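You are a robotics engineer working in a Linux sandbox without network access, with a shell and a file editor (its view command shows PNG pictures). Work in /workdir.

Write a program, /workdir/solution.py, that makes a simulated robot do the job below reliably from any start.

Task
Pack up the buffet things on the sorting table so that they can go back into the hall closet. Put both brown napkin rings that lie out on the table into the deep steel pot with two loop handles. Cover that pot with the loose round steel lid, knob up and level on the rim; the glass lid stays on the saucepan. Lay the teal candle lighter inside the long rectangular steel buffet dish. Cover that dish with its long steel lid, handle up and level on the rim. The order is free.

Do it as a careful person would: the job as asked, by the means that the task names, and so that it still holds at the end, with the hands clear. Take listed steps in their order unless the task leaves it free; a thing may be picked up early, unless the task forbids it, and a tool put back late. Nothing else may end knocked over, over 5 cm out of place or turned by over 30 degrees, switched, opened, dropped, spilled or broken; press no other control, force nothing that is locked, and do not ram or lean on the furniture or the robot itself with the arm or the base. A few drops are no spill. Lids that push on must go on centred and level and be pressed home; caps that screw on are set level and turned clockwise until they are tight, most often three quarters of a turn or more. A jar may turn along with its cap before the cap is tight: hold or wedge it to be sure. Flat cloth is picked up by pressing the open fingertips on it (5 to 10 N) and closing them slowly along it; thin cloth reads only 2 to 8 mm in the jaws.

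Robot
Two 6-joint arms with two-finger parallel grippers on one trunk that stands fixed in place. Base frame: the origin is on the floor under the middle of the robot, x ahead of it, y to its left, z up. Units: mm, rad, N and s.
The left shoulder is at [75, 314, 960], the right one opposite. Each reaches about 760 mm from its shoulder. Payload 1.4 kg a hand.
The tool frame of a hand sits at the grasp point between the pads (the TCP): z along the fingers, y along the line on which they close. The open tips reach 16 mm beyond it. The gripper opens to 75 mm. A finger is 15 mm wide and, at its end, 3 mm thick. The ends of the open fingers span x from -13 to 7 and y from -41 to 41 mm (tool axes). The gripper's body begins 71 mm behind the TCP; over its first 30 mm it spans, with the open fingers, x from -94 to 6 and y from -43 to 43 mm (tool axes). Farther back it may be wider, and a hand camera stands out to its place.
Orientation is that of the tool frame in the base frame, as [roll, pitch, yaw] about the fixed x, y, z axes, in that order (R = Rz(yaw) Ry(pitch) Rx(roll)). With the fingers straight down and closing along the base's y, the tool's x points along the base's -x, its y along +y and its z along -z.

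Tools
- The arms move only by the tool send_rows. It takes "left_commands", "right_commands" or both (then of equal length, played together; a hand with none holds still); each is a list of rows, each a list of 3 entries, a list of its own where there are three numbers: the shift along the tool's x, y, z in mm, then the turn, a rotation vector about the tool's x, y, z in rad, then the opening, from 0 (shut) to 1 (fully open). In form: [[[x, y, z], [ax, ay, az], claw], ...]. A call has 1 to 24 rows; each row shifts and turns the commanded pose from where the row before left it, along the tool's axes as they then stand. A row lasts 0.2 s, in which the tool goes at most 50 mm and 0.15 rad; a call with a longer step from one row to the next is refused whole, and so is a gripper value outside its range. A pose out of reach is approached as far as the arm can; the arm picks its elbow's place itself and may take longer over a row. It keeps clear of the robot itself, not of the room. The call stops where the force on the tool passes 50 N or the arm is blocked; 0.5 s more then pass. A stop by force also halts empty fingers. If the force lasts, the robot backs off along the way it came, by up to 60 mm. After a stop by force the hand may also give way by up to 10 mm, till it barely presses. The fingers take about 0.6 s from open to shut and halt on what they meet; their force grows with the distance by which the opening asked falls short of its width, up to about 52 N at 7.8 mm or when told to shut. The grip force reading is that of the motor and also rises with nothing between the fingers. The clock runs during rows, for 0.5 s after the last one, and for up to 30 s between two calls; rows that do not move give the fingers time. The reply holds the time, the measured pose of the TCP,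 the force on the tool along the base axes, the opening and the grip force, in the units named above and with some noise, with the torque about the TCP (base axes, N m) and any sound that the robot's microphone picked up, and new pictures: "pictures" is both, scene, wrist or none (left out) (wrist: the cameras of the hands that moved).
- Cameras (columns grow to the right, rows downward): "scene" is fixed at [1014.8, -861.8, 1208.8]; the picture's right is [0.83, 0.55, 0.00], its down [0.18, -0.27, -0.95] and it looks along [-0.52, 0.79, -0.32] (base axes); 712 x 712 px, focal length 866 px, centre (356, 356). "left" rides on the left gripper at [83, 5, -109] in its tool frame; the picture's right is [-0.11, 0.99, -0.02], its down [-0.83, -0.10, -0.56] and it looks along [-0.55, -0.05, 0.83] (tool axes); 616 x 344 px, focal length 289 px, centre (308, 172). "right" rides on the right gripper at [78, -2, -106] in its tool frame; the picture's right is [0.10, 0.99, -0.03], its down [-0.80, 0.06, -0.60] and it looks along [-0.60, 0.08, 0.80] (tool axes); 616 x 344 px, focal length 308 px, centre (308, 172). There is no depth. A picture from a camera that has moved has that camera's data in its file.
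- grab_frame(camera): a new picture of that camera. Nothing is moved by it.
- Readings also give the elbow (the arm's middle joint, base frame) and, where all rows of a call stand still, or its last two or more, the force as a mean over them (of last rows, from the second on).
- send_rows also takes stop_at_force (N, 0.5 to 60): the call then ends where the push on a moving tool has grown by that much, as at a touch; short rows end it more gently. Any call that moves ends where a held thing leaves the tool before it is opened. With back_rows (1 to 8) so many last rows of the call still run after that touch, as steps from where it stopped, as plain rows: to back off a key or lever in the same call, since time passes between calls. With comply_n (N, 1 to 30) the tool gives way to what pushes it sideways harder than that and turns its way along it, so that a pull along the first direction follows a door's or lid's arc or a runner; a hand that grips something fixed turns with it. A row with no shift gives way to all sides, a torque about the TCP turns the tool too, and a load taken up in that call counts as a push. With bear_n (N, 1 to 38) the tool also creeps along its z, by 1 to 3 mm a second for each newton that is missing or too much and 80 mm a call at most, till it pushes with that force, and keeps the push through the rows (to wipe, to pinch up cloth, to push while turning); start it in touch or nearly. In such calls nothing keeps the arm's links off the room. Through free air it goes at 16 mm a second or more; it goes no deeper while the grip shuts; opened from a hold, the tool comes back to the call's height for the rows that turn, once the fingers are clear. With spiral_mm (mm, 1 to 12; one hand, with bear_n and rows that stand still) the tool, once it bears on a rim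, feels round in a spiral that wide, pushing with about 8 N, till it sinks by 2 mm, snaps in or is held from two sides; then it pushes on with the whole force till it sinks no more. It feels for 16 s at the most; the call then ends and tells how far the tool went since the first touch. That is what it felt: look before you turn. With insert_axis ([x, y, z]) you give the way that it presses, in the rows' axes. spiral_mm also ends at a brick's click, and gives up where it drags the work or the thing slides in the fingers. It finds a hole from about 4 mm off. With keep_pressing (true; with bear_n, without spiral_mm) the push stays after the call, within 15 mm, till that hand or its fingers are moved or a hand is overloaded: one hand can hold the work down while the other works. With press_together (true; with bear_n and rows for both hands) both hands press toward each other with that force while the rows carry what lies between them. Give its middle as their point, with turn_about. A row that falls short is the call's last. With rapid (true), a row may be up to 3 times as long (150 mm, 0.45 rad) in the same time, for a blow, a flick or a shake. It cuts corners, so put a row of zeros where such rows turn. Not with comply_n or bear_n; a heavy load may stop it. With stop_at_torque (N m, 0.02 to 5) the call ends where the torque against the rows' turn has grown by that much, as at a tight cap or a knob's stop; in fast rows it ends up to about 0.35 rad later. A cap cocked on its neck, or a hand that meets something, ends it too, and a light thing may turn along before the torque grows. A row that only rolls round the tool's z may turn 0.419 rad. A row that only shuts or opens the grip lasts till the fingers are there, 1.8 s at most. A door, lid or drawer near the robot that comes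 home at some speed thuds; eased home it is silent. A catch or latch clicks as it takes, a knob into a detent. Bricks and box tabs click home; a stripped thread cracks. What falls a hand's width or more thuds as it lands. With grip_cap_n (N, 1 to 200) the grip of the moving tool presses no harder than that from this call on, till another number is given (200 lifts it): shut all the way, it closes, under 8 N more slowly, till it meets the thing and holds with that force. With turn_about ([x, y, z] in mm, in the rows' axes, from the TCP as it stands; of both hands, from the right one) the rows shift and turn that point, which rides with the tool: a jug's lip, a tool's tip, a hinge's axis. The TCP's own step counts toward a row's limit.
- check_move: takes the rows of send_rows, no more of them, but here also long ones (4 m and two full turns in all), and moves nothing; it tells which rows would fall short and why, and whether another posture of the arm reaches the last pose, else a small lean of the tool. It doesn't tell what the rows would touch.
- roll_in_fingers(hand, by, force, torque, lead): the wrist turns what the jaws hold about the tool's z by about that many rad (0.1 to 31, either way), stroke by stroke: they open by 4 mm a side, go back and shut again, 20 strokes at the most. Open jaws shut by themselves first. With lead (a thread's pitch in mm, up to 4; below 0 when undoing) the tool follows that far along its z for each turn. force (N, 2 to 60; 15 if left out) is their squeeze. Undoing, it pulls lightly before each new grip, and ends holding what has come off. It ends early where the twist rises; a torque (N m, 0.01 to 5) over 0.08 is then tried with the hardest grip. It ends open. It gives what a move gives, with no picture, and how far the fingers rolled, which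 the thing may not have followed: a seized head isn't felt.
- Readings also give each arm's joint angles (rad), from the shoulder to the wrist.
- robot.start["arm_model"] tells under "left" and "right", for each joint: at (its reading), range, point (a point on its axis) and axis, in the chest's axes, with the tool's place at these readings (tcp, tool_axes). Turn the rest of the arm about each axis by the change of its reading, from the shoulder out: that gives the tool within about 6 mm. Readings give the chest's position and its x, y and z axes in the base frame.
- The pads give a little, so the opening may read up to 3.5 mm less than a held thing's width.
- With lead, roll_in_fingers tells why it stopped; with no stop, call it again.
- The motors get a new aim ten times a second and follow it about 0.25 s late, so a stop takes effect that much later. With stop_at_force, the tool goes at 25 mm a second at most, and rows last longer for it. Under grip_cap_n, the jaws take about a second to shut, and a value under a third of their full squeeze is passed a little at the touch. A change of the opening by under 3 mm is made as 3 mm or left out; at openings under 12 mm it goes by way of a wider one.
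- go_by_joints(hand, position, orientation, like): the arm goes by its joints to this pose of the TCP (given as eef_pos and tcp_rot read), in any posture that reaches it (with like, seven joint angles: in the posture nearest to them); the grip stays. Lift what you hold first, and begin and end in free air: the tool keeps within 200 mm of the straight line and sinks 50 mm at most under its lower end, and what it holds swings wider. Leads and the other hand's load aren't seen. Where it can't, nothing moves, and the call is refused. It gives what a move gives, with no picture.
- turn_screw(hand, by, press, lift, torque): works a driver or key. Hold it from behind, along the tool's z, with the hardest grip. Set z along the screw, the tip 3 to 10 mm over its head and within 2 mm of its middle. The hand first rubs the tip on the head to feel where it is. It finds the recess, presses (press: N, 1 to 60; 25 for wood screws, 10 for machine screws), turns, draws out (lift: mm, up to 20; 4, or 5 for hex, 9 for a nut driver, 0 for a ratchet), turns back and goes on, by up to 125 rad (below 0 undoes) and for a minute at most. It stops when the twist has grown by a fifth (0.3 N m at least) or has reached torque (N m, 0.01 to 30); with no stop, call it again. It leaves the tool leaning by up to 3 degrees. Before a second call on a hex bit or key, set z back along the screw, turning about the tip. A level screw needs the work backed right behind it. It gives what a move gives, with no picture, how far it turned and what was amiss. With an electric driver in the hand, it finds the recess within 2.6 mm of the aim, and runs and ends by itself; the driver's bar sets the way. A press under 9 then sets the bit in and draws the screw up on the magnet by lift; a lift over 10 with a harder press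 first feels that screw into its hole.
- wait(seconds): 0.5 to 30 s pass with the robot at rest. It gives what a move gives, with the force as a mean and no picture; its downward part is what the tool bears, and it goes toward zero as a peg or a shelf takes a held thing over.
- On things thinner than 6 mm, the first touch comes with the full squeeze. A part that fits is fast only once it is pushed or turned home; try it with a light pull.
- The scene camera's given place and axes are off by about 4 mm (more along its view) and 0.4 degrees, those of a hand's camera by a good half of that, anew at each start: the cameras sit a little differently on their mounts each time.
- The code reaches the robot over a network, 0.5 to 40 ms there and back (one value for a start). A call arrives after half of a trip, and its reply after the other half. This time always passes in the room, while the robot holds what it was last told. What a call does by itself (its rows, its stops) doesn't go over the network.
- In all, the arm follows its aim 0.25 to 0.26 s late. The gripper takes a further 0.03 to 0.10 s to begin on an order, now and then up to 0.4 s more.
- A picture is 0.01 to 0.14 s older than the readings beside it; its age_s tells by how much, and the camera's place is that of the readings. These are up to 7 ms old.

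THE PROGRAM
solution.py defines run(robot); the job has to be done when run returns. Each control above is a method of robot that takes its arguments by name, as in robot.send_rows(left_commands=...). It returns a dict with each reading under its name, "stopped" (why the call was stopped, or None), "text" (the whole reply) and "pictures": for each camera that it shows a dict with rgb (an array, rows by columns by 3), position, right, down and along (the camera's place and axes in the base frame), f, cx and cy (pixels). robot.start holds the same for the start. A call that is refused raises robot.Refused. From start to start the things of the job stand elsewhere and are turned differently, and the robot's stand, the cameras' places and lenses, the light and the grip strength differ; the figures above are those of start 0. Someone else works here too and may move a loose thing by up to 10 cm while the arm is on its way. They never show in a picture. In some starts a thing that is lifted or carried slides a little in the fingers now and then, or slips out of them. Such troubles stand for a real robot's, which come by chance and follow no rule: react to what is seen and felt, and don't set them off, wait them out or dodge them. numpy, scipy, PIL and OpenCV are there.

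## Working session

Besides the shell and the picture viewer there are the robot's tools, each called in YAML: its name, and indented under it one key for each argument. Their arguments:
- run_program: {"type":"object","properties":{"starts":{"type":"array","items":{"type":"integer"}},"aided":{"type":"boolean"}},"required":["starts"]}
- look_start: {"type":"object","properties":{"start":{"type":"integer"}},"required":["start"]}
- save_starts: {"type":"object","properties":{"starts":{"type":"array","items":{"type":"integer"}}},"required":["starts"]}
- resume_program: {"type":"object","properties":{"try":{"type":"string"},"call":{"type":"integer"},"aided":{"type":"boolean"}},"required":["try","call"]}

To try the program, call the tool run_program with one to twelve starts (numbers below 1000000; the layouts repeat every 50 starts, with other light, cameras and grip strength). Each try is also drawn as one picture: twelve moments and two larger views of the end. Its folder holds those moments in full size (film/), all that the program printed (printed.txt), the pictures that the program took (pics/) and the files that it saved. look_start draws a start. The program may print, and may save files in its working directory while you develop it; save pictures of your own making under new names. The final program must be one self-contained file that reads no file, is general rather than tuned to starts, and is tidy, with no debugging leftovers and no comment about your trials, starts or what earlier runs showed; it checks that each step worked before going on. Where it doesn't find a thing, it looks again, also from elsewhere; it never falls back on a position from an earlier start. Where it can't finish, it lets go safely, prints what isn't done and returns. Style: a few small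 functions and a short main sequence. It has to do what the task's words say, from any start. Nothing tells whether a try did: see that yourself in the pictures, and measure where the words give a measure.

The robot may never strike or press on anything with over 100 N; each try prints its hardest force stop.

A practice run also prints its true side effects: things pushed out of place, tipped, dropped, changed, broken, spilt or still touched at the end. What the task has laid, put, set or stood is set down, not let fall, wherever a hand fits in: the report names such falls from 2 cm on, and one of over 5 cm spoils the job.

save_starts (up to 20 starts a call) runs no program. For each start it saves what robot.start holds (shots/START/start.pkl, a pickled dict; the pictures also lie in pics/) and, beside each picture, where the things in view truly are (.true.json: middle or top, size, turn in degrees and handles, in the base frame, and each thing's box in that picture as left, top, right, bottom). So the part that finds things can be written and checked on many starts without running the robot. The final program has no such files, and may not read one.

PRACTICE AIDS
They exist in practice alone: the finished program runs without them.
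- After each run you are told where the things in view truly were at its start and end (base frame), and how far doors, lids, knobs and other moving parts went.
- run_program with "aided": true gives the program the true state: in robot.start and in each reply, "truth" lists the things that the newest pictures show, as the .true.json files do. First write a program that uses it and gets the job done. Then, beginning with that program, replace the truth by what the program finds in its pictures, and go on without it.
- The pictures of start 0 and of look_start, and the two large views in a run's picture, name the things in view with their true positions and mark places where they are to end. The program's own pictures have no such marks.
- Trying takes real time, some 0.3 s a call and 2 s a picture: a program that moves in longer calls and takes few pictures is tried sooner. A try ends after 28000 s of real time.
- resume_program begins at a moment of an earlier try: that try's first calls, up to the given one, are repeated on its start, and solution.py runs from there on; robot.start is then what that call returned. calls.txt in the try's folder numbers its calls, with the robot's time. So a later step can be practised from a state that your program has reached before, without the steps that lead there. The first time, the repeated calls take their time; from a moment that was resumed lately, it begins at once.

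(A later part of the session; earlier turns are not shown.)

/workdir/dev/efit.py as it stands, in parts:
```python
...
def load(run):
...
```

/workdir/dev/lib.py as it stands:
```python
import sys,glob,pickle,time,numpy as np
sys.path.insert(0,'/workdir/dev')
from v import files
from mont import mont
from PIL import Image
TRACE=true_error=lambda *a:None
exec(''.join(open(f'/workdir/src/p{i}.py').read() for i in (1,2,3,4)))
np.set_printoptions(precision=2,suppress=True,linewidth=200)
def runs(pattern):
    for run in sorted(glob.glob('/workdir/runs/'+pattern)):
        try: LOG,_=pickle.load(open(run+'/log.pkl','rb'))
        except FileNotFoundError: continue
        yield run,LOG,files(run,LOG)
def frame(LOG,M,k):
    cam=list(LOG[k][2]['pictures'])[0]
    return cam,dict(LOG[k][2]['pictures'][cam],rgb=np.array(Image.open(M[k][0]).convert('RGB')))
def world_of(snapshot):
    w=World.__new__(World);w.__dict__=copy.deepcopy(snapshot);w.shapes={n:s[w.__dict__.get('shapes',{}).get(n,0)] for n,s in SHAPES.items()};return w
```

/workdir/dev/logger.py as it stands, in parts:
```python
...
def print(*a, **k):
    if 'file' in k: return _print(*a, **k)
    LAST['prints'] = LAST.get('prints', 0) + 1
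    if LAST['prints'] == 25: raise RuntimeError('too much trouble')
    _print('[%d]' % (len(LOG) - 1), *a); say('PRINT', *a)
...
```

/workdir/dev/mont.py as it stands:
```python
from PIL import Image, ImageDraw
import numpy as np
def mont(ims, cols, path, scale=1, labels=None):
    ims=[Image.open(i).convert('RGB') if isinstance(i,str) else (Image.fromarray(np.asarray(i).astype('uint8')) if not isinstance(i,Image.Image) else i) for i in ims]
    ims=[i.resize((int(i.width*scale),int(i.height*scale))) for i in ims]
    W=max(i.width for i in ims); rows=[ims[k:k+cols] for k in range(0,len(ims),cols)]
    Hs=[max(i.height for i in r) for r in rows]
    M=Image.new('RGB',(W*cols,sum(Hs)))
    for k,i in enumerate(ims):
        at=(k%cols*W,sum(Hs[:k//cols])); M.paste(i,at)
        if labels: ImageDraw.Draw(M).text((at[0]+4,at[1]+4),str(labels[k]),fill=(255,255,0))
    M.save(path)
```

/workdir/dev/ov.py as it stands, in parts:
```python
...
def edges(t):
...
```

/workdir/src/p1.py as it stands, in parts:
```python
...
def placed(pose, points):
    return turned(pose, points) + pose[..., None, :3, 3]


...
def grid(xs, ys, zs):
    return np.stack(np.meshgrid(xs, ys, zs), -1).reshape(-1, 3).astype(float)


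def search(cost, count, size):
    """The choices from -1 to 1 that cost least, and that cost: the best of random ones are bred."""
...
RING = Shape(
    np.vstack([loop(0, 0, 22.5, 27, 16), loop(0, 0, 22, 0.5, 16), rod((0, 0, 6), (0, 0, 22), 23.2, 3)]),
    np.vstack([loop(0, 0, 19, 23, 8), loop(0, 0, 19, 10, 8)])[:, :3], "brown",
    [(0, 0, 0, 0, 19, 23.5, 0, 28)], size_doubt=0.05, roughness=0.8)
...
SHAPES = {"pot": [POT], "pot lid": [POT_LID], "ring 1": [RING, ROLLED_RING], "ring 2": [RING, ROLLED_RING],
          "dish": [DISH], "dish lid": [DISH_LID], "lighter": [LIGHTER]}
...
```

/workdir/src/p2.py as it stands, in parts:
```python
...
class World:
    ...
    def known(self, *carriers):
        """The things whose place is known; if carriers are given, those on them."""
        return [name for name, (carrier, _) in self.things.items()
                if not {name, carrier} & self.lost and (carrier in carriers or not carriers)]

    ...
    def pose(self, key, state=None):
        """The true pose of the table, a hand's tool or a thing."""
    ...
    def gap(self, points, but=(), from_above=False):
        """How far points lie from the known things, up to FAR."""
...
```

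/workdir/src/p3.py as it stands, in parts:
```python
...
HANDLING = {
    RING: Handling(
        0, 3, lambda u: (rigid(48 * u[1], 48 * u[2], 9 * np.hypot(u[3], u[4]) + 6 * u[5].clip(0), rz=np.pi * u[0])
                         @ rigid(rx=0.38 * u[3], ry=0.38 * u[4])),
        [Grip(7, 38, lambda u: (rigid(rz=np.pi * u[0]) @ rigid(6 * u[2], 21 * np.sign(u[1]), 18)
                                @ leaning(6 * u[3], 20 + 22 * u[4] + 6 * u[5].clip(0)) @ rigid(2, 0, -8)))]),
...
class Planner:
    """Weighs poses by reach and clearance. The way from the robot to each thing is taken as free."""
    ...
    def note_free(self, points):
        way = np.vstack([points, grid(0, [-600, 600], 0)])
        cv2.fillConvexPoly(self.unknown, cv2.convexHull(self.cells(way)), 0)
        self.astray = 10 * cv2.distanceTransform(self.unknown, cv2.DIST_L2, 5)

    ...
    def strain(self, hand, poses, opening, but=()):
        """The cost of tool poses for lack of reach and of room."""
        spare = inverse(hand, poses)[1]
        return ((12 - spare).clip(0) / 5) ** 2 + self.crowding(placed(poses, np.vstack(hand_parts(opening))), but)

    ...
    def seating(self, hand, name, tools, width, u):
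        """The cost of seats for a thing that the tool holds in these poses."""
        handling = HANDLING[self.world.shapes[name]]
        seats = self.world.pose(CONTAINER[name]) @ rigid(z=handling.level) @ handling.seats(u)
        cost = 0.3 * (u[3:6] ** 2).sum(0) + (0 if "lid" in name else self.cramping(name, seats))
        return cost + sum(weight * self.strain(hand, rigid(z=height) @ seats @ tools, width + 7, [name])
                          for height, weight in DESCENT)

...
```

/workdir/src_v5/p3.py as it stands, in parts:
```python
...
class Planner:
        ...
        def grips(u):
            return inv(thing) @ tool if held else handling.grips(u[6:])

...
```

run_program:
  starts: [34,80,81,82,83,86,87,88,89,134]
  aided: true

```text
start 34: the program ran to its end; ended at 470 s after 267 calls; force stops 0; side effects: none; picture: runs/022_start34/film.png
truly, at the start (base frame, mm): 
truly, at the end (base frame, mm): pot lid middle [516.0, 205.0, 953.0], turned 142.0 degrees; cooking pot middle [517.0, 205.0, 866.0], turned 20.0 degrees; buffet dish lid middle [544.0, 16.0, 909.0], turned 7.0 degrees; buffet dish middle [545.0, 16.0, 838.0], turned 7.0 degrees; cream cleanser flip lid middle [520.0, -492.0, 1016.0], turned to -0.0 degrees (shut 0.0, open 150.0); cream cleanser middle [520.0, -492.0, 908.0], turned 139.0 degrees
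truly, parts that move: battery tester button slides from 0 (shut) to 8 (open) mm: -0 at the start, -0 to -0 on the way, -0 at the end; lighter safety catch slides from 0 (shut) to 8 (open) mm: 0 at the start, 0 to 0 on the way, 0 at the end; lighter trigger slides from 0 (shut) to 8 (open) mm: -0 at the start, -0 to -0 on the way, -0 at the end; cream cleanser flip lid turns from 0 (shut) to 150 (open) degrees: -0 at the start, -0 to -0 on the way, -0 at the end; meter pointer turns from 0 (shut) to 70 (open) degrees: 0 at the start, 0 to 0 on the way, 0 at the end; body lotion pump bottle pump slides from 0 (shut) to 13 (open) mm: -0 at the start, -0 to -0 on the way, -0 at the end; kitchen scale tare button slides from 0 (shut) to 2 (open) mm: -0 at the start, -0 to -0 on the way, -0 at the end; twenty-five watt bulb carton lid turns from 0 (shut) to 160 (open) degrees: 0.8 at the start, 0.8 to 0.8 on the way, 0.8 at the end
[267] All packed.
[267] cpu 114 mem 509

start 80: the program ran to its end; ended at 469 s after 272 calls; force stops 0; side effects: none; picture: runs/022_start80/film.png
truly, at the start (base frame, mm): napkin ring middle [493.0, 270.0, 817.0], turned -111.0 degrees; napkin ring middle [654.0, 343.0, 817.0], turned 15.0 degrees; pot lid middle [473.0, 512.0, 828.0], turned -171.0 degrees; cooking pot middle [542.0, 149.0, 863.0], turned 2.0 degrees; candle lighter middle [583.0, -205.0, 812.0], turned 3.0 degrees; buffet dish lid middle [592.0, -375.0, 840.0], turned 166.0 degrees; buffet dish middle [581.0, -58.0, 834.0], turned 4.0 degrees; lighter trigger middle [546.0, -215.0, 812.0], slid to -0.0 (shut 0.0, open 8.0); tube bulb middle [521.0, -577.0, 872.0], turned 31.0 degrees; meter pointer middle [736.0, 180.0, 817.0], turned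 to 0.0 degrees (shut 0.0, open 70.0); battery tester button middle [726.0, 119.0, 897.0], slid to -0.0 (shut 0.0, open 8.0); battery tester middle [736.0, 149.0, 846.0], turned -101.0 degrees; battery middle [776.0, 251.0, 813.0], turned -101.0 degrees; battery middle [781.0, 277.0, 813.0], turned -101.0 degrees; small tray middle [783.0, 289.0, 808.0], turned -101.0 degrees; battery middle [785.0, 303.0, 813.0], turned -101.0 degrees
truly, at the end (base frame, mm): pot lid middle [542.0, 150.0, 949.0], turned 177.0 degrees; cooking pot middle [542.0, 149.0, 863.0], turned 2.0 degrees; buffet dish lid middle [580.0, -59.0, 905.0], turned -177.0 degrees; buffet dish middle [581.0, -58.0, 834.0], turned 4.0 degrees; tube bulb middle [521.0, -577.0, 872.0], turned 31.0 degrees
truly, parts that move: lighter trigger slides from 0 (shut) to 8 (open) mm: -0 at the start, -0 to -0 on the way, -0 at the end; meter pointer turns from 0 (shut) to 70 (open) degrees: 0 at the start, 0 to 0 on the way, 0 at the end; battery tester button slides from 0 (shut) to 8 (open) mm: -0 at the start, -0 to -0 on the way, -0 at the end; lighter safety catch slides from 0 (shut) to 8 (open) mm: 0 at the start, 0 to 0 on the way, 0 at the end; flashlight switch slides from 0 (shut) to 12 (open) mm: 0 at the start, 0 to 0 on the way, 0 at the end; kitchen scale tare button slides from 0 (shut) to 2 (open) mm: -0 at the start, -0 to -0 on the way, -0 at the end; twenty-five watt bulb carton lid turns from 0 (shut) to 160 (open) degrees: 0.8 at the start, 0.8 to 0.8 on the way, 0.8 at the end; hundred watt bulb carton lid turns from 0 (shut) to 160 (open) degrees: 0.8 at the start, 0.8 to 0.8 on the way, 0.8 at the end
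[272] All packed.
[272] cpu 102 mem 487

start 81: the program ran to its end; ended at 555 s after 322 calls; force stops 0; side effects: none; picture: runs/022_start81/film.png
truly, at the start (base frame, mm): napkin ring middle [529.0, 374.0, 821.0], turned -125.0 degrees; napkin ring middle [548.0, 298.0, 821.0], turned -6.0 degrees; pot lid middle [535.0, 560.0, 833.0], turned -97.0 degrees; cooking pot middle [544.0, 158.0, 868.0], turned 14.0 degrees; candle lighter middle [605.0, -201.0, 817.0], turned 20.0 degrees; buffet dish lid middle [631.0, -361.0, 846.0], turned 4.0 degrees; buffet dish middle [591.0, -26.0, 840.0], turned 4.0 degrees; lighter trigger middle [573.0, -221.0, 817.0], slid to -0.0 (shut 0.0, open 8.0); lighter safety catch middle [569.0, -200.0, 830.0], slid to 0.0 (shut 0.0, open 8.0); sticky label middle [589.0, -652.0, 810.0], turned -87.0 degrees
truly, at the end (base frame, mm): pot lid middle [544.0, 158.0, 955.0], turned -125.0 degrees; cooking pot middle [544.0, 158.0, 868.0], turned 14.0 degrees; buffet dish lid middle [592.0, -27.0, 911.0], turned 4.0 degrees; buffet dish middle [591.0, -26.0, 840.0], turned 4.0 degrees
truly, parts that move: lighter trigger slides from 0 (shut) to 8 (open) mm: -0 at the start, -0 to -0 on the way, -0 at the end; lighter safety catch slides from 0 (shut) to 8 (open) mm: 0 at the start, 0 to 0 on the way, 0 at the end; battery tester button slides from 0 (shut) to 8 (open) mm: -0 at the start, -0 to -0 on the way, -0 at the end; flashlight switch slides from 0 (shut) to 12 (open) mm: 0 at the start, 0 to 0 on the way, 0 at the end; kitchen scale tare button slides from 0 (shut) to 2 (open) mm: -0 at the start, -0 to -0 on the way, -0 at the end; meter pointer turns from 0 (shut) to 70 (open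) degrees: 0 at the start, 0 to 0 on the way, 0 at the end; spray bottle trigger turns from 0 (shut) to 20 (open) degrees: -0 at the start, -0 to -0 on the way, -0 at the end
[261] pot lid: the pot lid is not between the fingers
[322] All packed.
[322] cpu 122 mem 466

start 82: the program ran to its end; ended at 626 s after 353 calls; force stops 0; side effects: none; picture: runs/022_start82/film.png
truly, at the start (base frame, mm): 
truly, at the end (base frame, mm): pot lid middle [556.0, 100.0, 951.0], turned 69.0 degrees; cooking pot middle [556.0, 100.0, 865.0], turned 13.0 degrees; buffet dish lid middle [590.0, -92.0, 908.0], turned -180.0 degrees; buffet dish middle [592.0, -92.0, 837.0], turned 0.0 degrees
truly, parts that move: battery tester button slides from 0 (shut) to 8 (open) mm: -0 at the start, -0 to -0 on the way, -0 at the end; flashlight switch slides from 0 (shut) to 12 (open) mm: 0 at the start, 0 to 0 on the way, 0 at the end; lighter safety catch slides from 0 (shut) to 8 (open) mm: 0 at the start, 0 to 0 on the way, 0 at the end; lighter trigger slides from 0 (shut) to 8 (open) mm: -0 at the start, -0 to -0 on the way, -0 at the end; kitchen scale tare button slides from 0 (shut) to 2 (open) mm: -0 at the start, -0 to -0 on the way, -0 at the end; twenty-five watt bulb carton lid turns from 0 (shut) to 160 (open) degrees: 0.8 at the start, 0.8 to 0.8 on the way, 0.8 at the end; hundred watt bulb carton lid turns from 0 (shut) to 160 (open) degrees: 0.8 at the start, 0.8 to 0.8 on the way, 0.8 at the end
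[144] lighter: the lighter is not where it was
[156] moved lighter  true-est [ 6.3  1.5 -2.3] yaw 1.0 tilt 0/0.0
[180] lighter: the lighter is not between the fingers
[207] lighter: the lighter is not between the fingers
[353] All packed.
[353] cpu 131 mem 502

start 83: the program ran to its end; ended at 586 s after 332 calls; force stops 0; side effects: none; picture: runs/022_start83/film.png
truly, at the start (base frame, mm): napkin ring middle [461.0, 279.0, 814.0], turned 102.0 degrees; napkin ring middle [533.0, 270.0, 814.0], turned -75.0 degrees; pot lid middle [514.0, 419.0, 825.0], turned 122.0 degrees; cooking pot middle [525.0, 133.0, 860.0], turned 4.0 degrees; candle lighter middle [523.0, -203.0, 809.0], turned 173.0 degrees; buffet dish lid middle [549.0, -359.0, 838.0], turned -174.0 degrees; buffet dish middle [548.0, -66.0, 832.0], turned 2.0 degrees; lighter safety catch middle [554.0, -220.0, 822.0], slid to 0.0 (shut 0.0, open 8.0); lighter trigger middle [561.0, -200.0, 809.0], slid to -0.0 (shut 0.0, open 8.0); tube bulb middle [470.0, -584.0, 869.0], turned 82.0 degrees; battery middle [699.0, 317.0, 810.0], turned -85.0 degrees; battery middle [701.0, 291.0, 810.0], turned -85.0 degrees; battery middle [704.0, 265.0, 810.0], turned -85.0 degrees; small tray middle [702.0, 277.0, 805.0], turned -85.0 degrees; battery middle [706.0, 236.0, 810.0], turned -85.0 degrees; junior shampoo bottle middle [609.0, -570.0, 897.0], turned -163.0 degrees
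truly, at the end (base frame, mm): napkin ring middle [461.0, 279.0, 814.0], turned 102.0 degrees; napkin ring middle [533.0, 270.0, 814.0], turned -75.0 degrees; pot lid middle [529.0, 134.0, 947.0], turned 118.0 degrees; cooking pot middle [526.0, 135.0, 860.0], turned 4.0 degrees; buffet dish lid middle [546.0, -66.0, 903.0], turned -178.0 degrees; buffet dish middle [548.0, -66.0, 832.0], turned 2.0 degrees; tube bulb middle [470.0, -584.0, 869.0], turned 82.0 degrees; junior shampoo bottle flip lid middle [608.0, -569.0, 999.0], turned to -0.0 degrees (shut 0.0, open 150.0)
truly, parts that move: lighter safety catch slides from 0 (shut) to 8 (open) mm: 0 at the start, 0 to 0 on the way, 0 at the end; lighter trigger slides from 0 (shut) to 8 (open) mm: -0 at the start, -0 to -0 on the way, -0 at the end; junior shampoo bottle flip lid turns from 0 (shut) to 150 (open) degrees: -0 at the start, -0 to -0 on the way, -0 at the end; battery tester button slides from 0 (shut) to 8 (open) mm: -0 at the start, -0 to -0 on the way, -0 at the end; flashlight switch slides from 0 (shut) to 12 (open) mm: 0 at the start, 0 to 0 on the way, 0 at the end; meter pointer turns from 0 (shut) to 70 (open) degrees: 0 at the start, 0 to 0 on the way, 0 at the end; table lamp switch slides from 0 (shut) to 14 (open) mm: 0 at the start, 0 to 0 on the way, 0 at the end; twenty-five watt bulb carton lid turns from 0 (shut) to 160 (open) degrees: 0.8 at the start, 0.8 to 0.8 on the way, 0.8 at the end
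[51] ring 1: there is no safe way to take the ring 1
[61] ring 1: there is no safe way to take the ring 1
[70] ring 1: there is no safe way to take the ring 1
[79] ring 1: there is no safe way to take the ring 1
[88] ring 1: there is no safe way to take the ring 1
[97] ring 1: there is no safe way to take the ring 1
[106] ring 1: there is no safe way to take the ring 1
[124] ring 2: there is no safe way to take the ring 2
[133] ring 2: there is no safe way to take the ring 2
[142] ring 2: there is no safe way to take the ring 2
[151] ring 2: there is no safe way to take the ring 2
[160] ring 2: there is no safe way to take the ring 2
[169] ring 2: there is no safe way to take the ring 2
[179] ring 2: there is no safe way to take the ring 2
[332] Not done: ring 1, ring 2
[332] cpu 146 mem 482

start 86: the program ran to its end; ended at 470 s after 267 calls; force stops 0; side effects: none; picture: runs/022_start86/film.png
truly, at the start (base frame, mm): 
truly, at the end (base frame, mm): pot lid middle [535.0, 144.0, 947.0], turned -159.0 degrees; cooking pot middle [536.0, 143.0, 860.0], turned 3.0 degrees; buffet dish lid middle [559.0, -39.0, 903.0], turned 3.0 degrees; buffet dish middle [560.0, -40.0, 832.0], turned 3.0 degrees
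truly, parts that move: battery tester button slides from 0 (shut) to 8 (open) mm: -0 at the start, -0 to -0 on the way, -0 at the end; flashlight switch slides from 0 (shut) to 12 (open) mm: 0 at the start, 0 to 0 on the way, 0 at the end; meter pointer turns from 0 (shut) to 70 (open) degrees: 0 at the start, 0 to 0 on the way, 0 at the end; cream cleanser flip lid turns from 0 (shut) to 150 (open) degrees: -0 at the start, -0 to -0 on the way, -0 at the end; lighter safety catch slides from 0 (shut) to 8 (open) mm: 0 at the start, 0 to 0 on the way, 0 at the end; lighter trigger slides from 0 (shut) to 8 (open) mm: -0 at the start, -0 to -0 on the way, -0 at the end; kitchen scale tare button slides from 0 (shut) to 2 (open) mm: -0 at the start, -0 to -0 on the way, -0 at the end
[267] All packed.
[267] cpu 100 mem 470

start 87: the program ran to its end; ended at 512 s after 296 calls; force stops 0; side effects: none; picture: runs/022_start87/film.png
truly, at the start (base frame, mm): 
truly, at the end (base frame, mm): pot lid middle [517.0, 85.0, 947.0], turned 61.0 degrees; cooking pot middle [518.0, 85.0, 860.0], turned 10.0 degrees; buffet dish lid middle [548.0, -105.0, 902.0], turned 179.0 degrees; buffet dish middle [552.0, -100.0, 831.0], turned -1.0 degrees
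truly, parts that move: battery tester button slides from 0 (shut) to 8 (open) mm: -0 at the start, -0 to -0 on the way, -0 at the end; flashlight switch slides from 0 (shut) to 12 (open) mm: 0 at the start, 0 to 0 on the way, 0 at the end; lighter safety catch slides from 0 (shut) to 8 (open) mm: 0 at the start, 0 to 0 on the way, 0 at the end; lighter trigger slides from 0 (shut) to 8 (open) mm: -0 at the start, -0 to -0 on the way, -0 at the end; table lamp switch slides from 0 (shut) to 14 (open) mm: 0 at the start, 0 to 0 on the way, 0 at the end; spray bottle trigger turns from 0 (shut) to 20 (open) degrees: -0 at the start, -0 to -0 on the way, -0 at the end; meter pointer turns from 0 (shut) to 70 (open) degrees: 0 at the start, 0 to 0 on the way, 0 at the end
[236] pot lid: the pot lid is not between the fingers
[296] All packed.
[296] cpu 112 mem 485

start 88: the program ran to its end; ended at 495 s after 301 calls; force stops 0; side effects: none; picture: runs/022_start88/film.png
truly, at the start (base frame, mm): 
truly, at the end (base frame, mm): pot lid middle [549.0, 173.0, 938.0], turned 25.0 degrees; cooking pot middle [549.0, 173.0, 852.0], turned 16.0 degrees; buffet dish lid middle [586.0, -25.0, 895.0], turned 4.0 degrees; buffet dish middle [583.0, -26.0, 824.0], turned 4.0 degrees
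truly, parts that move: battery tester button slides from 0 (shut) to 8 (open) mm: -0 at the start, -0 to -0 on the way, -0 at the end; flashlight switch slides from 0 (shut) to 12 (open) mm: 0 at the start, 0 to 0 on the way, 0 at the end; meter pointer turns from 0 (shut) to 70 (open) degrees: 0 at the start, 0 to 0 on the way, 0 at the end; lighter safety catch slides from 0 (shut) to 8 (open) mm: 0 at the start, 0 to 0 on the way, 0 at the end; lighter trigger slides from 0 (shut) to 8 (open) mm: -0 at the start, -0 to -0 on the way, -0 at the end; table lamp switch slides from 0 (shut) to 14 (open) mm: 0 at the start, 0 to 0 on the way, 0 at the end; kitchen scale tare button slides from 0 (shut) to 2 (open) mm: -0 at the start, -0 to -0 on the way, -0 at the end
[301] All packed.
[301] cpu 118 mem 511

start 89: the program ran to its end; ended at 482 s after 268 calls; force stops 0; side effects: none; picture: runs/022_start89/film.png
truly, at the start (base frame, mm): 
truly, at the end (base frame, mm): pot lid middle [537.0, 142.0, 939.0], turned 57.0 degrees; cooking pot middle [536.0, 142.0, 852.0], turned -14.0 degrees; buffet dish lid middle [577.0, -41.0, 895.0], turned -177.0 degrees; buffet dish middle [579.0, -40.0, 824.0], turned 3.0 degrees
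truly, parts that move: meter pointer turns from 0 (shut) to 70 (open) degrees: 0 at the start, 0 to 0 on the way, 0 at the end; battery tester button slides from 0 (shut) to 8 (open) mm: -0 at the start, -0 to -0 on the way, -0 at the end; conditioner bottle flip lid turns from 0 (shut) to 150 (open) degrees: -0 at the start, -0 to -0 on the way, -0 at the end; lighter safety catch slides from 0 (shut) to 8 (open) mm: 0 at the start, 0 to 0 on the way, 0 at the end; lighter trigger slides from 0 (shut) to 8 (open) mm: -0 at the start, -0 to -0 on the way, -0 at the end; kitchen scale tare button slides from 0 (shut) to 2 (open) mm: -0 at the start, -0 to -0 on the way, -0 at the end; flashlight switch slides from 0 (shut) to 12 (open) mm: 0 at the start, 0 to 0 on the way, 0 at the end
[268] All packed.
[268] cpu 107 mem 479

start 134: the program ran to its end; ended at 526 s after 296 calls; force stops 0; side effects: none; picture: runs/022_start134/film.png
truly, at the start (base frame, mm): 
truly, at the end (base frame, mm): pot lid middle [517.0, 204.0, 953.0], turned 81.0 degrees; cooking pot middle [516.0, 205.0, 866.0], turned 20.0 degrees; buffet dish lid middle [543.0, 15.0, 909.0], turned 7.0 degrees; buffet dish middle [545.0, 16.0, 838.0], turned 7.0 degrees; cream cleanser flip lid middle [520.0, -492.0, 1016.0], turned to -0.0 degrees (shut 0.0, open 150.0); cream cleanser middle [520.0, -492.0, 908.0], turned 139.0 degrees
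truly, parts that move: battery tester button slides from 0 (shut) to 8 (open) mm: -0 at the start, -0 to -0 on the way, -0 at the end; flashlight switch slides from 0 (shut) to 12 (open) mm: 0 at the start, 0 to 0 on the way, 0 at the end; lighter trigger slides from 0 (shut) to 8 (open) mm: -0 at the start, -0 to -0 on the way, -0 at the end; cream cleanser flip lid turns from 0 (shut) to 150 (open) degrees: -0 at the start, -0 to -0 on the way, -0 at the end; meter pointer turns from 0 (shut) to 70 (open) degrees: 0 at the start, 0 to 0 on the way, 0 at the end; lighter safety catch slides from 0 (shut) to 8 (open) mm: 0 at the start, 0 to 0 on the way, 0 at the end; body lotion pump bottle pump slides from 0 (shut) to 13 (open) mm: -0 at the start, -0 to -0 on the way, -0 at the end; twenty-five watt bulb carton lid turns from 0 (shut) to 160 (open) degrees: 0.8 at the start, 0.8 to 0.8 on the way, 0.8 at the end
[100] moved ring 2  true-est [-4.2  9.2 -3. ] yaw -55.8 tilt 0/0.0
[286] moved pot  true-est [-2.9 14.5 -4.5] yaw 17.3 tilt 0/0.0
[296] All packed.
[296] cpu 124 mem 514
```

```bash
cd /workdir && grep "find \|LOOK\|transfer\|placed" runs/022_start83/trace.txt | head -30 | cut -c1-150; grep "find " runs/022_start83/trace.txt | tail -4 | cut -c1-150;  echo; grep "find \|LOOK light\|transfer l\|placed l\|PRINT" runs/022_start82/trace.txt | awk -F'[][ ]' '$2>135 && $2<240' | cut -c1-150
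```

```text
[5 5s] find pot lid scene 0.76 [518.11 423.09 800.  ] False False
[8 16s] LOOK pot lid True  true-est [ 5.5 -3.9  3.5] yaw -4.3 tilt 0/0.0
[8 16s] find pot scene 0.58 [521.12 138.74 795.47] False False
[12 24s] LOOK pot True  true-est [ 4.8 -4.2  2.4] yaw 0.5 tilt 0/0.0
[12 24s] find ring 1 scene 0.63 [455.04 282.01 796.56] False False
[16 31s] LOOK ring 1 True  true-est [ 7.  -3.   3.3] yaw 47.8 tilt 180/0.0
[16 31s] find dish lid scene 0.61 [ 542.97 -351.29  796.21] False False
[20 40s] LOOK dish lid True  true-est [ 6.  -5.   3.6] yaw -0.2 tilt 0/0.0
[20 40s] find dish scene 0.51 [541.34 -64.24 795.96] False False
[23 44s] LOOK dish True  true-est [ 6.3 -2.   1.5] yaw 0.3 tilt 0/0.0
[35 70s] find lighter right 0.65 [ 577.34 -223.59  797.81] False False
[38 73s] LOOK lighter True  true-est [ 3.9 -4.9  1.2] yaw -0.2 tilt 0/0.0
[40 77s] find ring 2 left 0.55 [523.15 273.39 797.82] False False
[44 85s] LOOK ring 2 True  true-est [ 5.  -2.3  1.9] yaw -54.6 tilt 180/0.0
[48 94s] LOOK pot True  true-est [ 5.6 -3.5  0.8] yaw 0.6 tilt 0/0.0
[51 100s] LOOK ring 1 True  true-est [ 6.6 -2.2  1.2] yaw 47.8 tilt 180/0.0
[51 100s] placed ring 1 [-55.7 148.3   0.1] tilt 0.0 yaw -129.2
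[51 100s] transfer ring 1 1006.8
[57 112s] LOOK pot True  true-est [ 6.2 -3.3  0.6] yaw 0.6 tilt 0/0.0
[61 120s] LOOK ring 1 True  true-est [ 6.1 -2.6  1.6] yaw 47.8 tilt 180/0.0
[61 120s] placed ring 1 [-55.5 148.7   0.3] tilt 0.1 yaw -129.2
[61 120s] transfer ring 1 1007.8
[67 133s] LOOK pot True  true-est [ 6.2 -3.4  1.1] yaw 0.7 tilt 0/0.1
[70 140s] LOOK ring 1 True  true-est [ 6.5 -2.6  1.3] yaw 47.8 tilt 180/0.0
[70 140s] placed ring 1 [-55.6 148.7   0.3] tilt 0.1 yaw -129.1
[70 140s] transfer ring 1 1006.6
[76 151s] LOOK pot True  true-est [ 6.5 -3.4  1. ] yaw 0.8 tilt 0/0.1
[79 155s] LOOK ring 1 True  true-est [ 6.8 -3.4  1. ] yaw 47.8 tilt 180/0.0
[79 155s] placed ring 1 [-55.6 149.4   0.5] tilt 0.1 yaw -129.0
[79 155s] transfer ring 1 1007.4
[16 31s] find dish lid scene 0.61 [ 542.97 -351.29  796.21] False False
[20 40s] find dish scene 0.51 [541.34 -64.24 795.96] False False
[35 70s] find lighter right 0.65 [ 577.34 -223.59  797.81] False False
[40 77s] find ring 2 left 0.55 [523.15 273.39 797.82] False False

[136 259s] LOOK lighter True  true-est [ 5.1  2.1 -2.2] yaw -0.2 tilt 0/0.0
[136 259s] placed lighter [ 71.7 149.    0.1] tilt 0.0 yaw -177.8
[136 259s] transfer lighter 8.1 24.9 34.2
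[141 268s] LOOK lighter True  true-est [ 4.7  2.8 -2.2] yaw -0.2 tilt 0/0.0
[144 273s] LOOK lighter False  true-est [ 64.7 -29.2  -2.2] yaw -0.2 tilt 0/0.0
[144 273s] PRINT lighter: the lighter is not where it was
[156 298s] PRINT moved lighter  true-est [ 6.3  1.5 -2.3] yaw 1.0 tilt 0/0.0
[160 308s] LOOK lighter True  true-est [ 5.3  3.4 -2.3] yaw 1.0 tilt 0/0.0
[160 308s] placed lighter [ 10.2 181.3  -0. ] tilt 0.1 yaw -179.0
[160 308s] transfer lighter 8.0 25.6 89.1
[165 318s] LOOK lighter True  true-est [ 3.8  2.7 -2.3] yaw 0.8 tilt 0/0.0
[168 324s] LOOK lighter True  true-est [ 5.   1.9 -2.4] yaw 0.7 tilt 0/0.0
[174 332s] LOOK lighter True  true-est [ 6.2  2.3 -2.5] yaw 0.8 tilt 0/0.0
[179 336s] LOOK lighter True  true-est [ 4.   1.8 -1.6] yaw 0.3 tilt 0/1.0
[180 341s] PRINT lighter: the lighter is not between the fingers
[187 355s] find lighter right 0.76 [ 545.03 -261.87  811.14] True False
[191 363s] LOOK lighter True  true-est [ 5.1  4.6 -6.9] yaw 0.3 tilt 0/4.2
[191 363s] placed lighter [ 40.6 171.1   4.8] tilt 4.3 yaw -164.3
[191 363s] transfer lighter 7.2 23.9 49.2
[196 373s] LOOK lighter True  true-est [ 4.8  2.6 -5.3] yaw 0.1 tilt 0/4.0
[199 378s] LOOK lighter True  true-est [ 4.8  1.7 -4.5] yaw -0.1 tilt 0/3.8
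[205 384s] LOOK lighter True  true-est [ 4.7  1.2 -4.2] yaw -0.0 tilt 0/3.7
[207 388s] PRINT lighter: the lighter is not between the fingers
[214 403s] find lighter right 0.77 [ 544.19 -262.13  806.07] False False
[218 411s] LOOK lighter True  true-est [ 4.6  3.6 -2. ] yaw 0.7 tilt 0/0.0
[218 411s] placed lighter [ 41.7 172.1  -0. ] tilt 0.1 yaw -162.8
[218 411s] transfer lighter 7.4 24.6 45.6
[223 421s] LOOK lighter True  true-est [ 3.5  1.6 -2. ] yaw 0.6 tilt 0/0.0
[226 426s] LOOK lighter True  true-est [ 5.4  1.  -2.1] yaw 0.5 tilt 0/0.0
[230 430s] LOOK lighter True  true-est [ 5.6  1.  -2.2] yaw 0.7 tilt 0/0.0
[235 434s] LOOK lighter True  true-est [ 4.1  2.  -2.3] yaw 0.2 tilt 0/1.6
[239 440s] LOOK lighter True  true-est [0.6 0.7 5.9] yaw 0.9 tilt 8/10.5
```

```bash
cd /workdir/dev && export OMP_NUM_THREADS=1 && python - <<'EOF'
from lib import *
import lib
lib.TRACE=lambda kind,*a: print(kind,*a) if kind=='transfer' else None
S=[s for s in pickle.load(open('/workdir/runs/022_start83/story.pkl','rb')) if s[0]=='look']
s=[s for s in S if s[1]>=56][0];w=world_of(s[4]);P=Planner(w)
for n in w.known(): P.note_free(placed(w.pose(n),w.shapes[n].edges[:,:3]));print(n,w.things[n][0],w.pose(n)[:3,3],SHAPES[n].index(w.shapes[n]))
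g=HANDLING[RING].grips[0]
for n in ('ring 1','ring 2'):
    u,c=search(functools.partial(P.gripping,'left',n,g),12,1200);print(u,c)
    U=u[:,None];tools=g.tools(U[6:]);print('seat',P.seating('left',n,tools,7,U))
    jaws=grid([-5, 7], np.linspace(-0.5, 0.5, 7) * g.opening, 16);poses=w.pose(n)@tools
    print(w.gap(placed(poses,jaws),[n],True),P.strain('left',poses,38))
EOF
```

```text
pot lid table [507.41 421.89 798.32] 0
pot table [518.92 136.49 798.26] 0
ring 1 table [454.39 281.23 798.31] 0
ring 2 table [454.93 281.83 798.32] 0
dish lid table [ 541.49 -355.98  798.15] 0
dish table [541.28 -63.71 798.47] 0
lighter table [ 580.13 -218.36  798.3 ] 0
[-0.67 -0.57 -0.59  0.43  0.09  0.61  0.62  0.86 -0.29 -1.   -0.87 -0.47] 1007.4715831803034
seat [4.59]
[[17.86  7.98 12.07  6.04  5.81  1.86 -0.48 -1.16  2.27  4.49  8.57 10.37 14.86 16.38]] [2.1]
[ 1.    0.37 -0.79 -0.09  0.13  0.15 -0.65  0.64 -0.51 -0.98 -0.66  0.03] 1007.257484988415
seat [3.67]
[[16.95  8.44 11.14  6.06  4.9   1.59 -1.38 -0.74  3.16  5.    9.46 10.94 15.75 16.98]] [2.6]
```

```bash
cd /workdir/dev && grep "^\[44 " ../runs/022_start83/trace.txt | cut -c1-150; grep "^\[28[0-9] \|^\[29[0-9] " ../runs/022_start134/trace.txt | grep -v "sent\|miss\|route\|chk" | cut -c1-170; grep "placed dish lid\|LOOK dish" ../runs/022_start87/trace.txt | tail -12| cut -c1-150; grep "^\[20[0-7] " ../runs/022_start82/trace.txt | grep "sent\|miss" | cut -c1-170; python v.py 022_start83 40 43 44
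```

```text
[44 85s]    chk scene pot lid like 0.88 surprise 0.0
[44 85s]    chk left pot like 0.54 surprise 0.8
[44 85s]    chk scene pot like 0.62 surprise 0.1
[44 85s]    chk left ring 1 like 0.82 surprise 0.3
[44 85s]    chk scene ring 1 like 0.70 surprise 0.2
[44 85s] better left ring 2 0.51 0.52 False
[44 85s]    measure ring 2 {'scene': 0.57, 'left': 0.8} [1.24, 1.35, 1.18, 1.31] [11.1, 1.1]
[44 85s] LOOK ring 2 True  true-est [ 5.  -2.3  1.9] yaw -54.6 tilt 180/0.0
[44 85s] route left 0.4
[282 497s] better scene pot 0.37 0.46 True
[282 497s]    measure pot {'left': 0.56, 'scene': 0.46} [1.0, 0.93, 0.94, 0.85] [2.9, 2.9]
[282 497s]    measure pot {'left': 0.66, 'scene': 0.32} [1.1, 1.09, 1.02, 1.03] [0.7, 0.5]
[282 497s] evidence pot 0.11 0.08
[282 497s]    measure pot {'scene': 0.43, 'left': 0.56} [0.99, 1.0, 0.95, 0.93] [0.2, 4.8]
[282 497s]    measure pot {'scene': 0.34, 'left': 0.66} [1.1, 1.1, 1.02, 1.01] [1.2, 0.7]
[282 497s]    measure pot {'left': 0.65, 'scene': 0.34} [1.09, 1.09, 1.02, 0.9] [0.0, 2.8]
[282 497s]    measure pot lid {'scene': 0.57, 'left': 0.76} [1.29, 1.32, 1.23, 1.23] [0.8, 2.8]
[282 497s] LOOK pot lid True  true-est [-0.6  3.5 -5.1] yaw -8.7 tilt 0/1.2
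[282 497s] placed pot lid [ -0.6   0.6 122.9] tilt 1.1 yaw 69.6
[286 507s] better scene pot 0.29 0.47 True
[286 507s]    measure pot {'scene': 0.47} [0.46, 0.46, 0.4, 0.4] [0.0]
[286 507s]    measure pot {'scene': 0.31} [0.44, 0.44, 0.42, 0.43] [1.3]
[286 507s] evidence pot 0.02 -0.14
[286 507s]    measure pot {'scene': 0.53} [0.52, 0.45, 0.47, 0.46] [0.5]
[286 507s]    measure pot {'scene': 0.31} [0.44, 0.44, 0.39, 0.39] [1.3]
[286 507s] PRINT moved pot  true-est [-2.9 14.5 -4.5] yaw 17.3 tilt 0/0.0
[289 510s]    measure dish {} [-0.01] []
[289 510s]    measure dish lid {'left': 0.75, 'scene': 0.62} [1.37] [0.6, 1.6]
[289 510s] LOOK dish lid True  true-est [-0.6  3.8 -2.4] yaw -0.3 tilt 0/0.5
[289 510s] placed dish lid [-1.6  2.4 63.5] tilt 0.5 yaw -179.7
[293 518s] better left pot 0.38 0.58 True
[293 518s]    measure pot {'left': 0.58, 'scene': 0.43} [1.02, 1.01, 0.97, 0.97] [2.2, 3.8]
[293 518s]    measure pot {'left': 0.31, 'scene': 0.61} [1.05, 1.05, 0.95, 0.94] [9.0, 0.3]
[293 518s] evidence pot 0.12 0.02
[293 518s]    measure pot {'scene': 0.38, 'left': 0.58} [1.02, 1.02, 0.97, 0.97] [1.0, 2.2]
[293 518s]    measure pot {'left': 0.33, 'scene': 0.61} [1.05, 1.05, 0.99, 0.96] [8.9, 0.3]
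[293 518s]    measure pot {'left': 0.33, 'scene': 0.59} [1.03, 1.03, 0.95, 0.95] [10.0, 0.1]
[293 518s]    measure pot lid {'scene': 0.62, 'left': 0.73} [1.3, 1.34, 1.26, 1.31] [4.6, 6.0]
[293 518s] LOOK pot lid True  true-est [-1.8 11.  -4.2] yaw 9.5 tilt 0/1.8
[293 518s] placed pot lid [  0.5  -1.2 121.6] tilt 1.9 yaw 69.7
[296 526s] PRINT All packed.
[296 526s] PRINT cpu 124 mem 514
[178 323s] LOOK dish lid True  true-est [10.9  5.5 -2.4] yaw 0.6 tilt 0/0.0
[182 327s] LOOK dish lid True  true-est [11.1  4.9 -2.7] yaw 0.6 tilt 0/0.0
[187 331s] LOOK dish True  true-est [ 9.3  3.  -3.2] yaw -0.1 tilt 0/0.1
[187 331s] LOOK dish lid True  true-est [11.8  6.1 -3. ] yaw -0.2 tilt 1/0.7
[191 338s] LOOK dish True  true-est [ 9.4  2.7 -3.4] yaw -0.0 tilt 0/0.1
[191 338s] LOOK dish lid True  true-est [10.1  2.5 -2.7] yaw 0.4 tilt 1/0.9
[195 342s] LOOK dish True  true-est [ 9.5  2.6 -3.1] yaw 0.0 tilt 0/0.1
[195 342s] LOOK dish lid True  true-est [ 7.3  2.5 -2.8] yaw 0.4 tilt 4/4.3
[211 370s] LOOK dish lid True  true-est [ 8.5 -0.6  0.9] yaw 0.3 tilt 0/0.8
[211 370s] placed dish lid [ 2.4  1.3 61.7] tilt 0.9 yaw -0.2
[289 494s] LOOK dish lid True  true-est [10.1  1.4  2.3] yaw 0.2 tilt 0/1.2
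[289 494s] placed dish lid [ 2.9  1.7 60.1] tilt 1.2 yaw -0.1
[200 380s] sent right [527.5, -265.2, 847.2] lag [2.8 1.6 6.3] [ 0.2 -1.1  0.6 -0.7 -0.   0.2] F [4.3, -0.7, -0.7] open 41.8 
[200 380s]   miss [-1.3 -0.3 -3. ] [-0.   0.6 -0.3  0.3  0.   0.2] of 7
[201 382s] sent right [532.3, -264.0, 831.9] lag [-0.5  1.   2.8] [ 0.1 -0.8  0.8 -0.4 -0.1 -0.3] F [2.7, 0.4, 0.3] open 41.8 
[201 382s]   miss [3.4 0.9 3.4] [ 0.1 -0.3 -0.3 -0.4  0.   0.2] of 19
[202 383s] sent right [526.5, -265.6, 828.9] lag [-2.   0.2 -2.8] [ 0.1  0.2  0.3  0.  -0.1 -0. ] F [-4.0, -1.0, -0.3] open 41.8 
[202 383s]   miss [-2.4 -0.6  0.6] [-0.1 -0.3  0.5  0.2  0.  -0.5] of 6
[203 384s] sent right [532.6, -264.2, 829.8] lag [-2.   0.7 -5. ] [ 0.1  0.4  0.5 -0.2  0.   0.4] F [-7.1, -1.6, 0.6] open 41.8 
[203 384s]   miss [3.7 0.7 1.3] [ 0.1  0.2 -0.9 -0.1 -0.1  0.3] of 4
[206 386s] sent right [533.1, -264.2, 830.1] lag [-2.5  0.7 -5.3] [ 0.1  0.   1.2 -0.7  0.1  0.2] F [-8.0, -1.1, -0.3] open 25.5 
[207 388s] sent right [531.9, -264.6, 858.4] lag [-0. -0.  0.] [0. 0. 0. 0. 0. 0.] F [-6.3, -0.7, -0.4] open 0.0 stopped in row 6 (right hand): the held thing left the to
```

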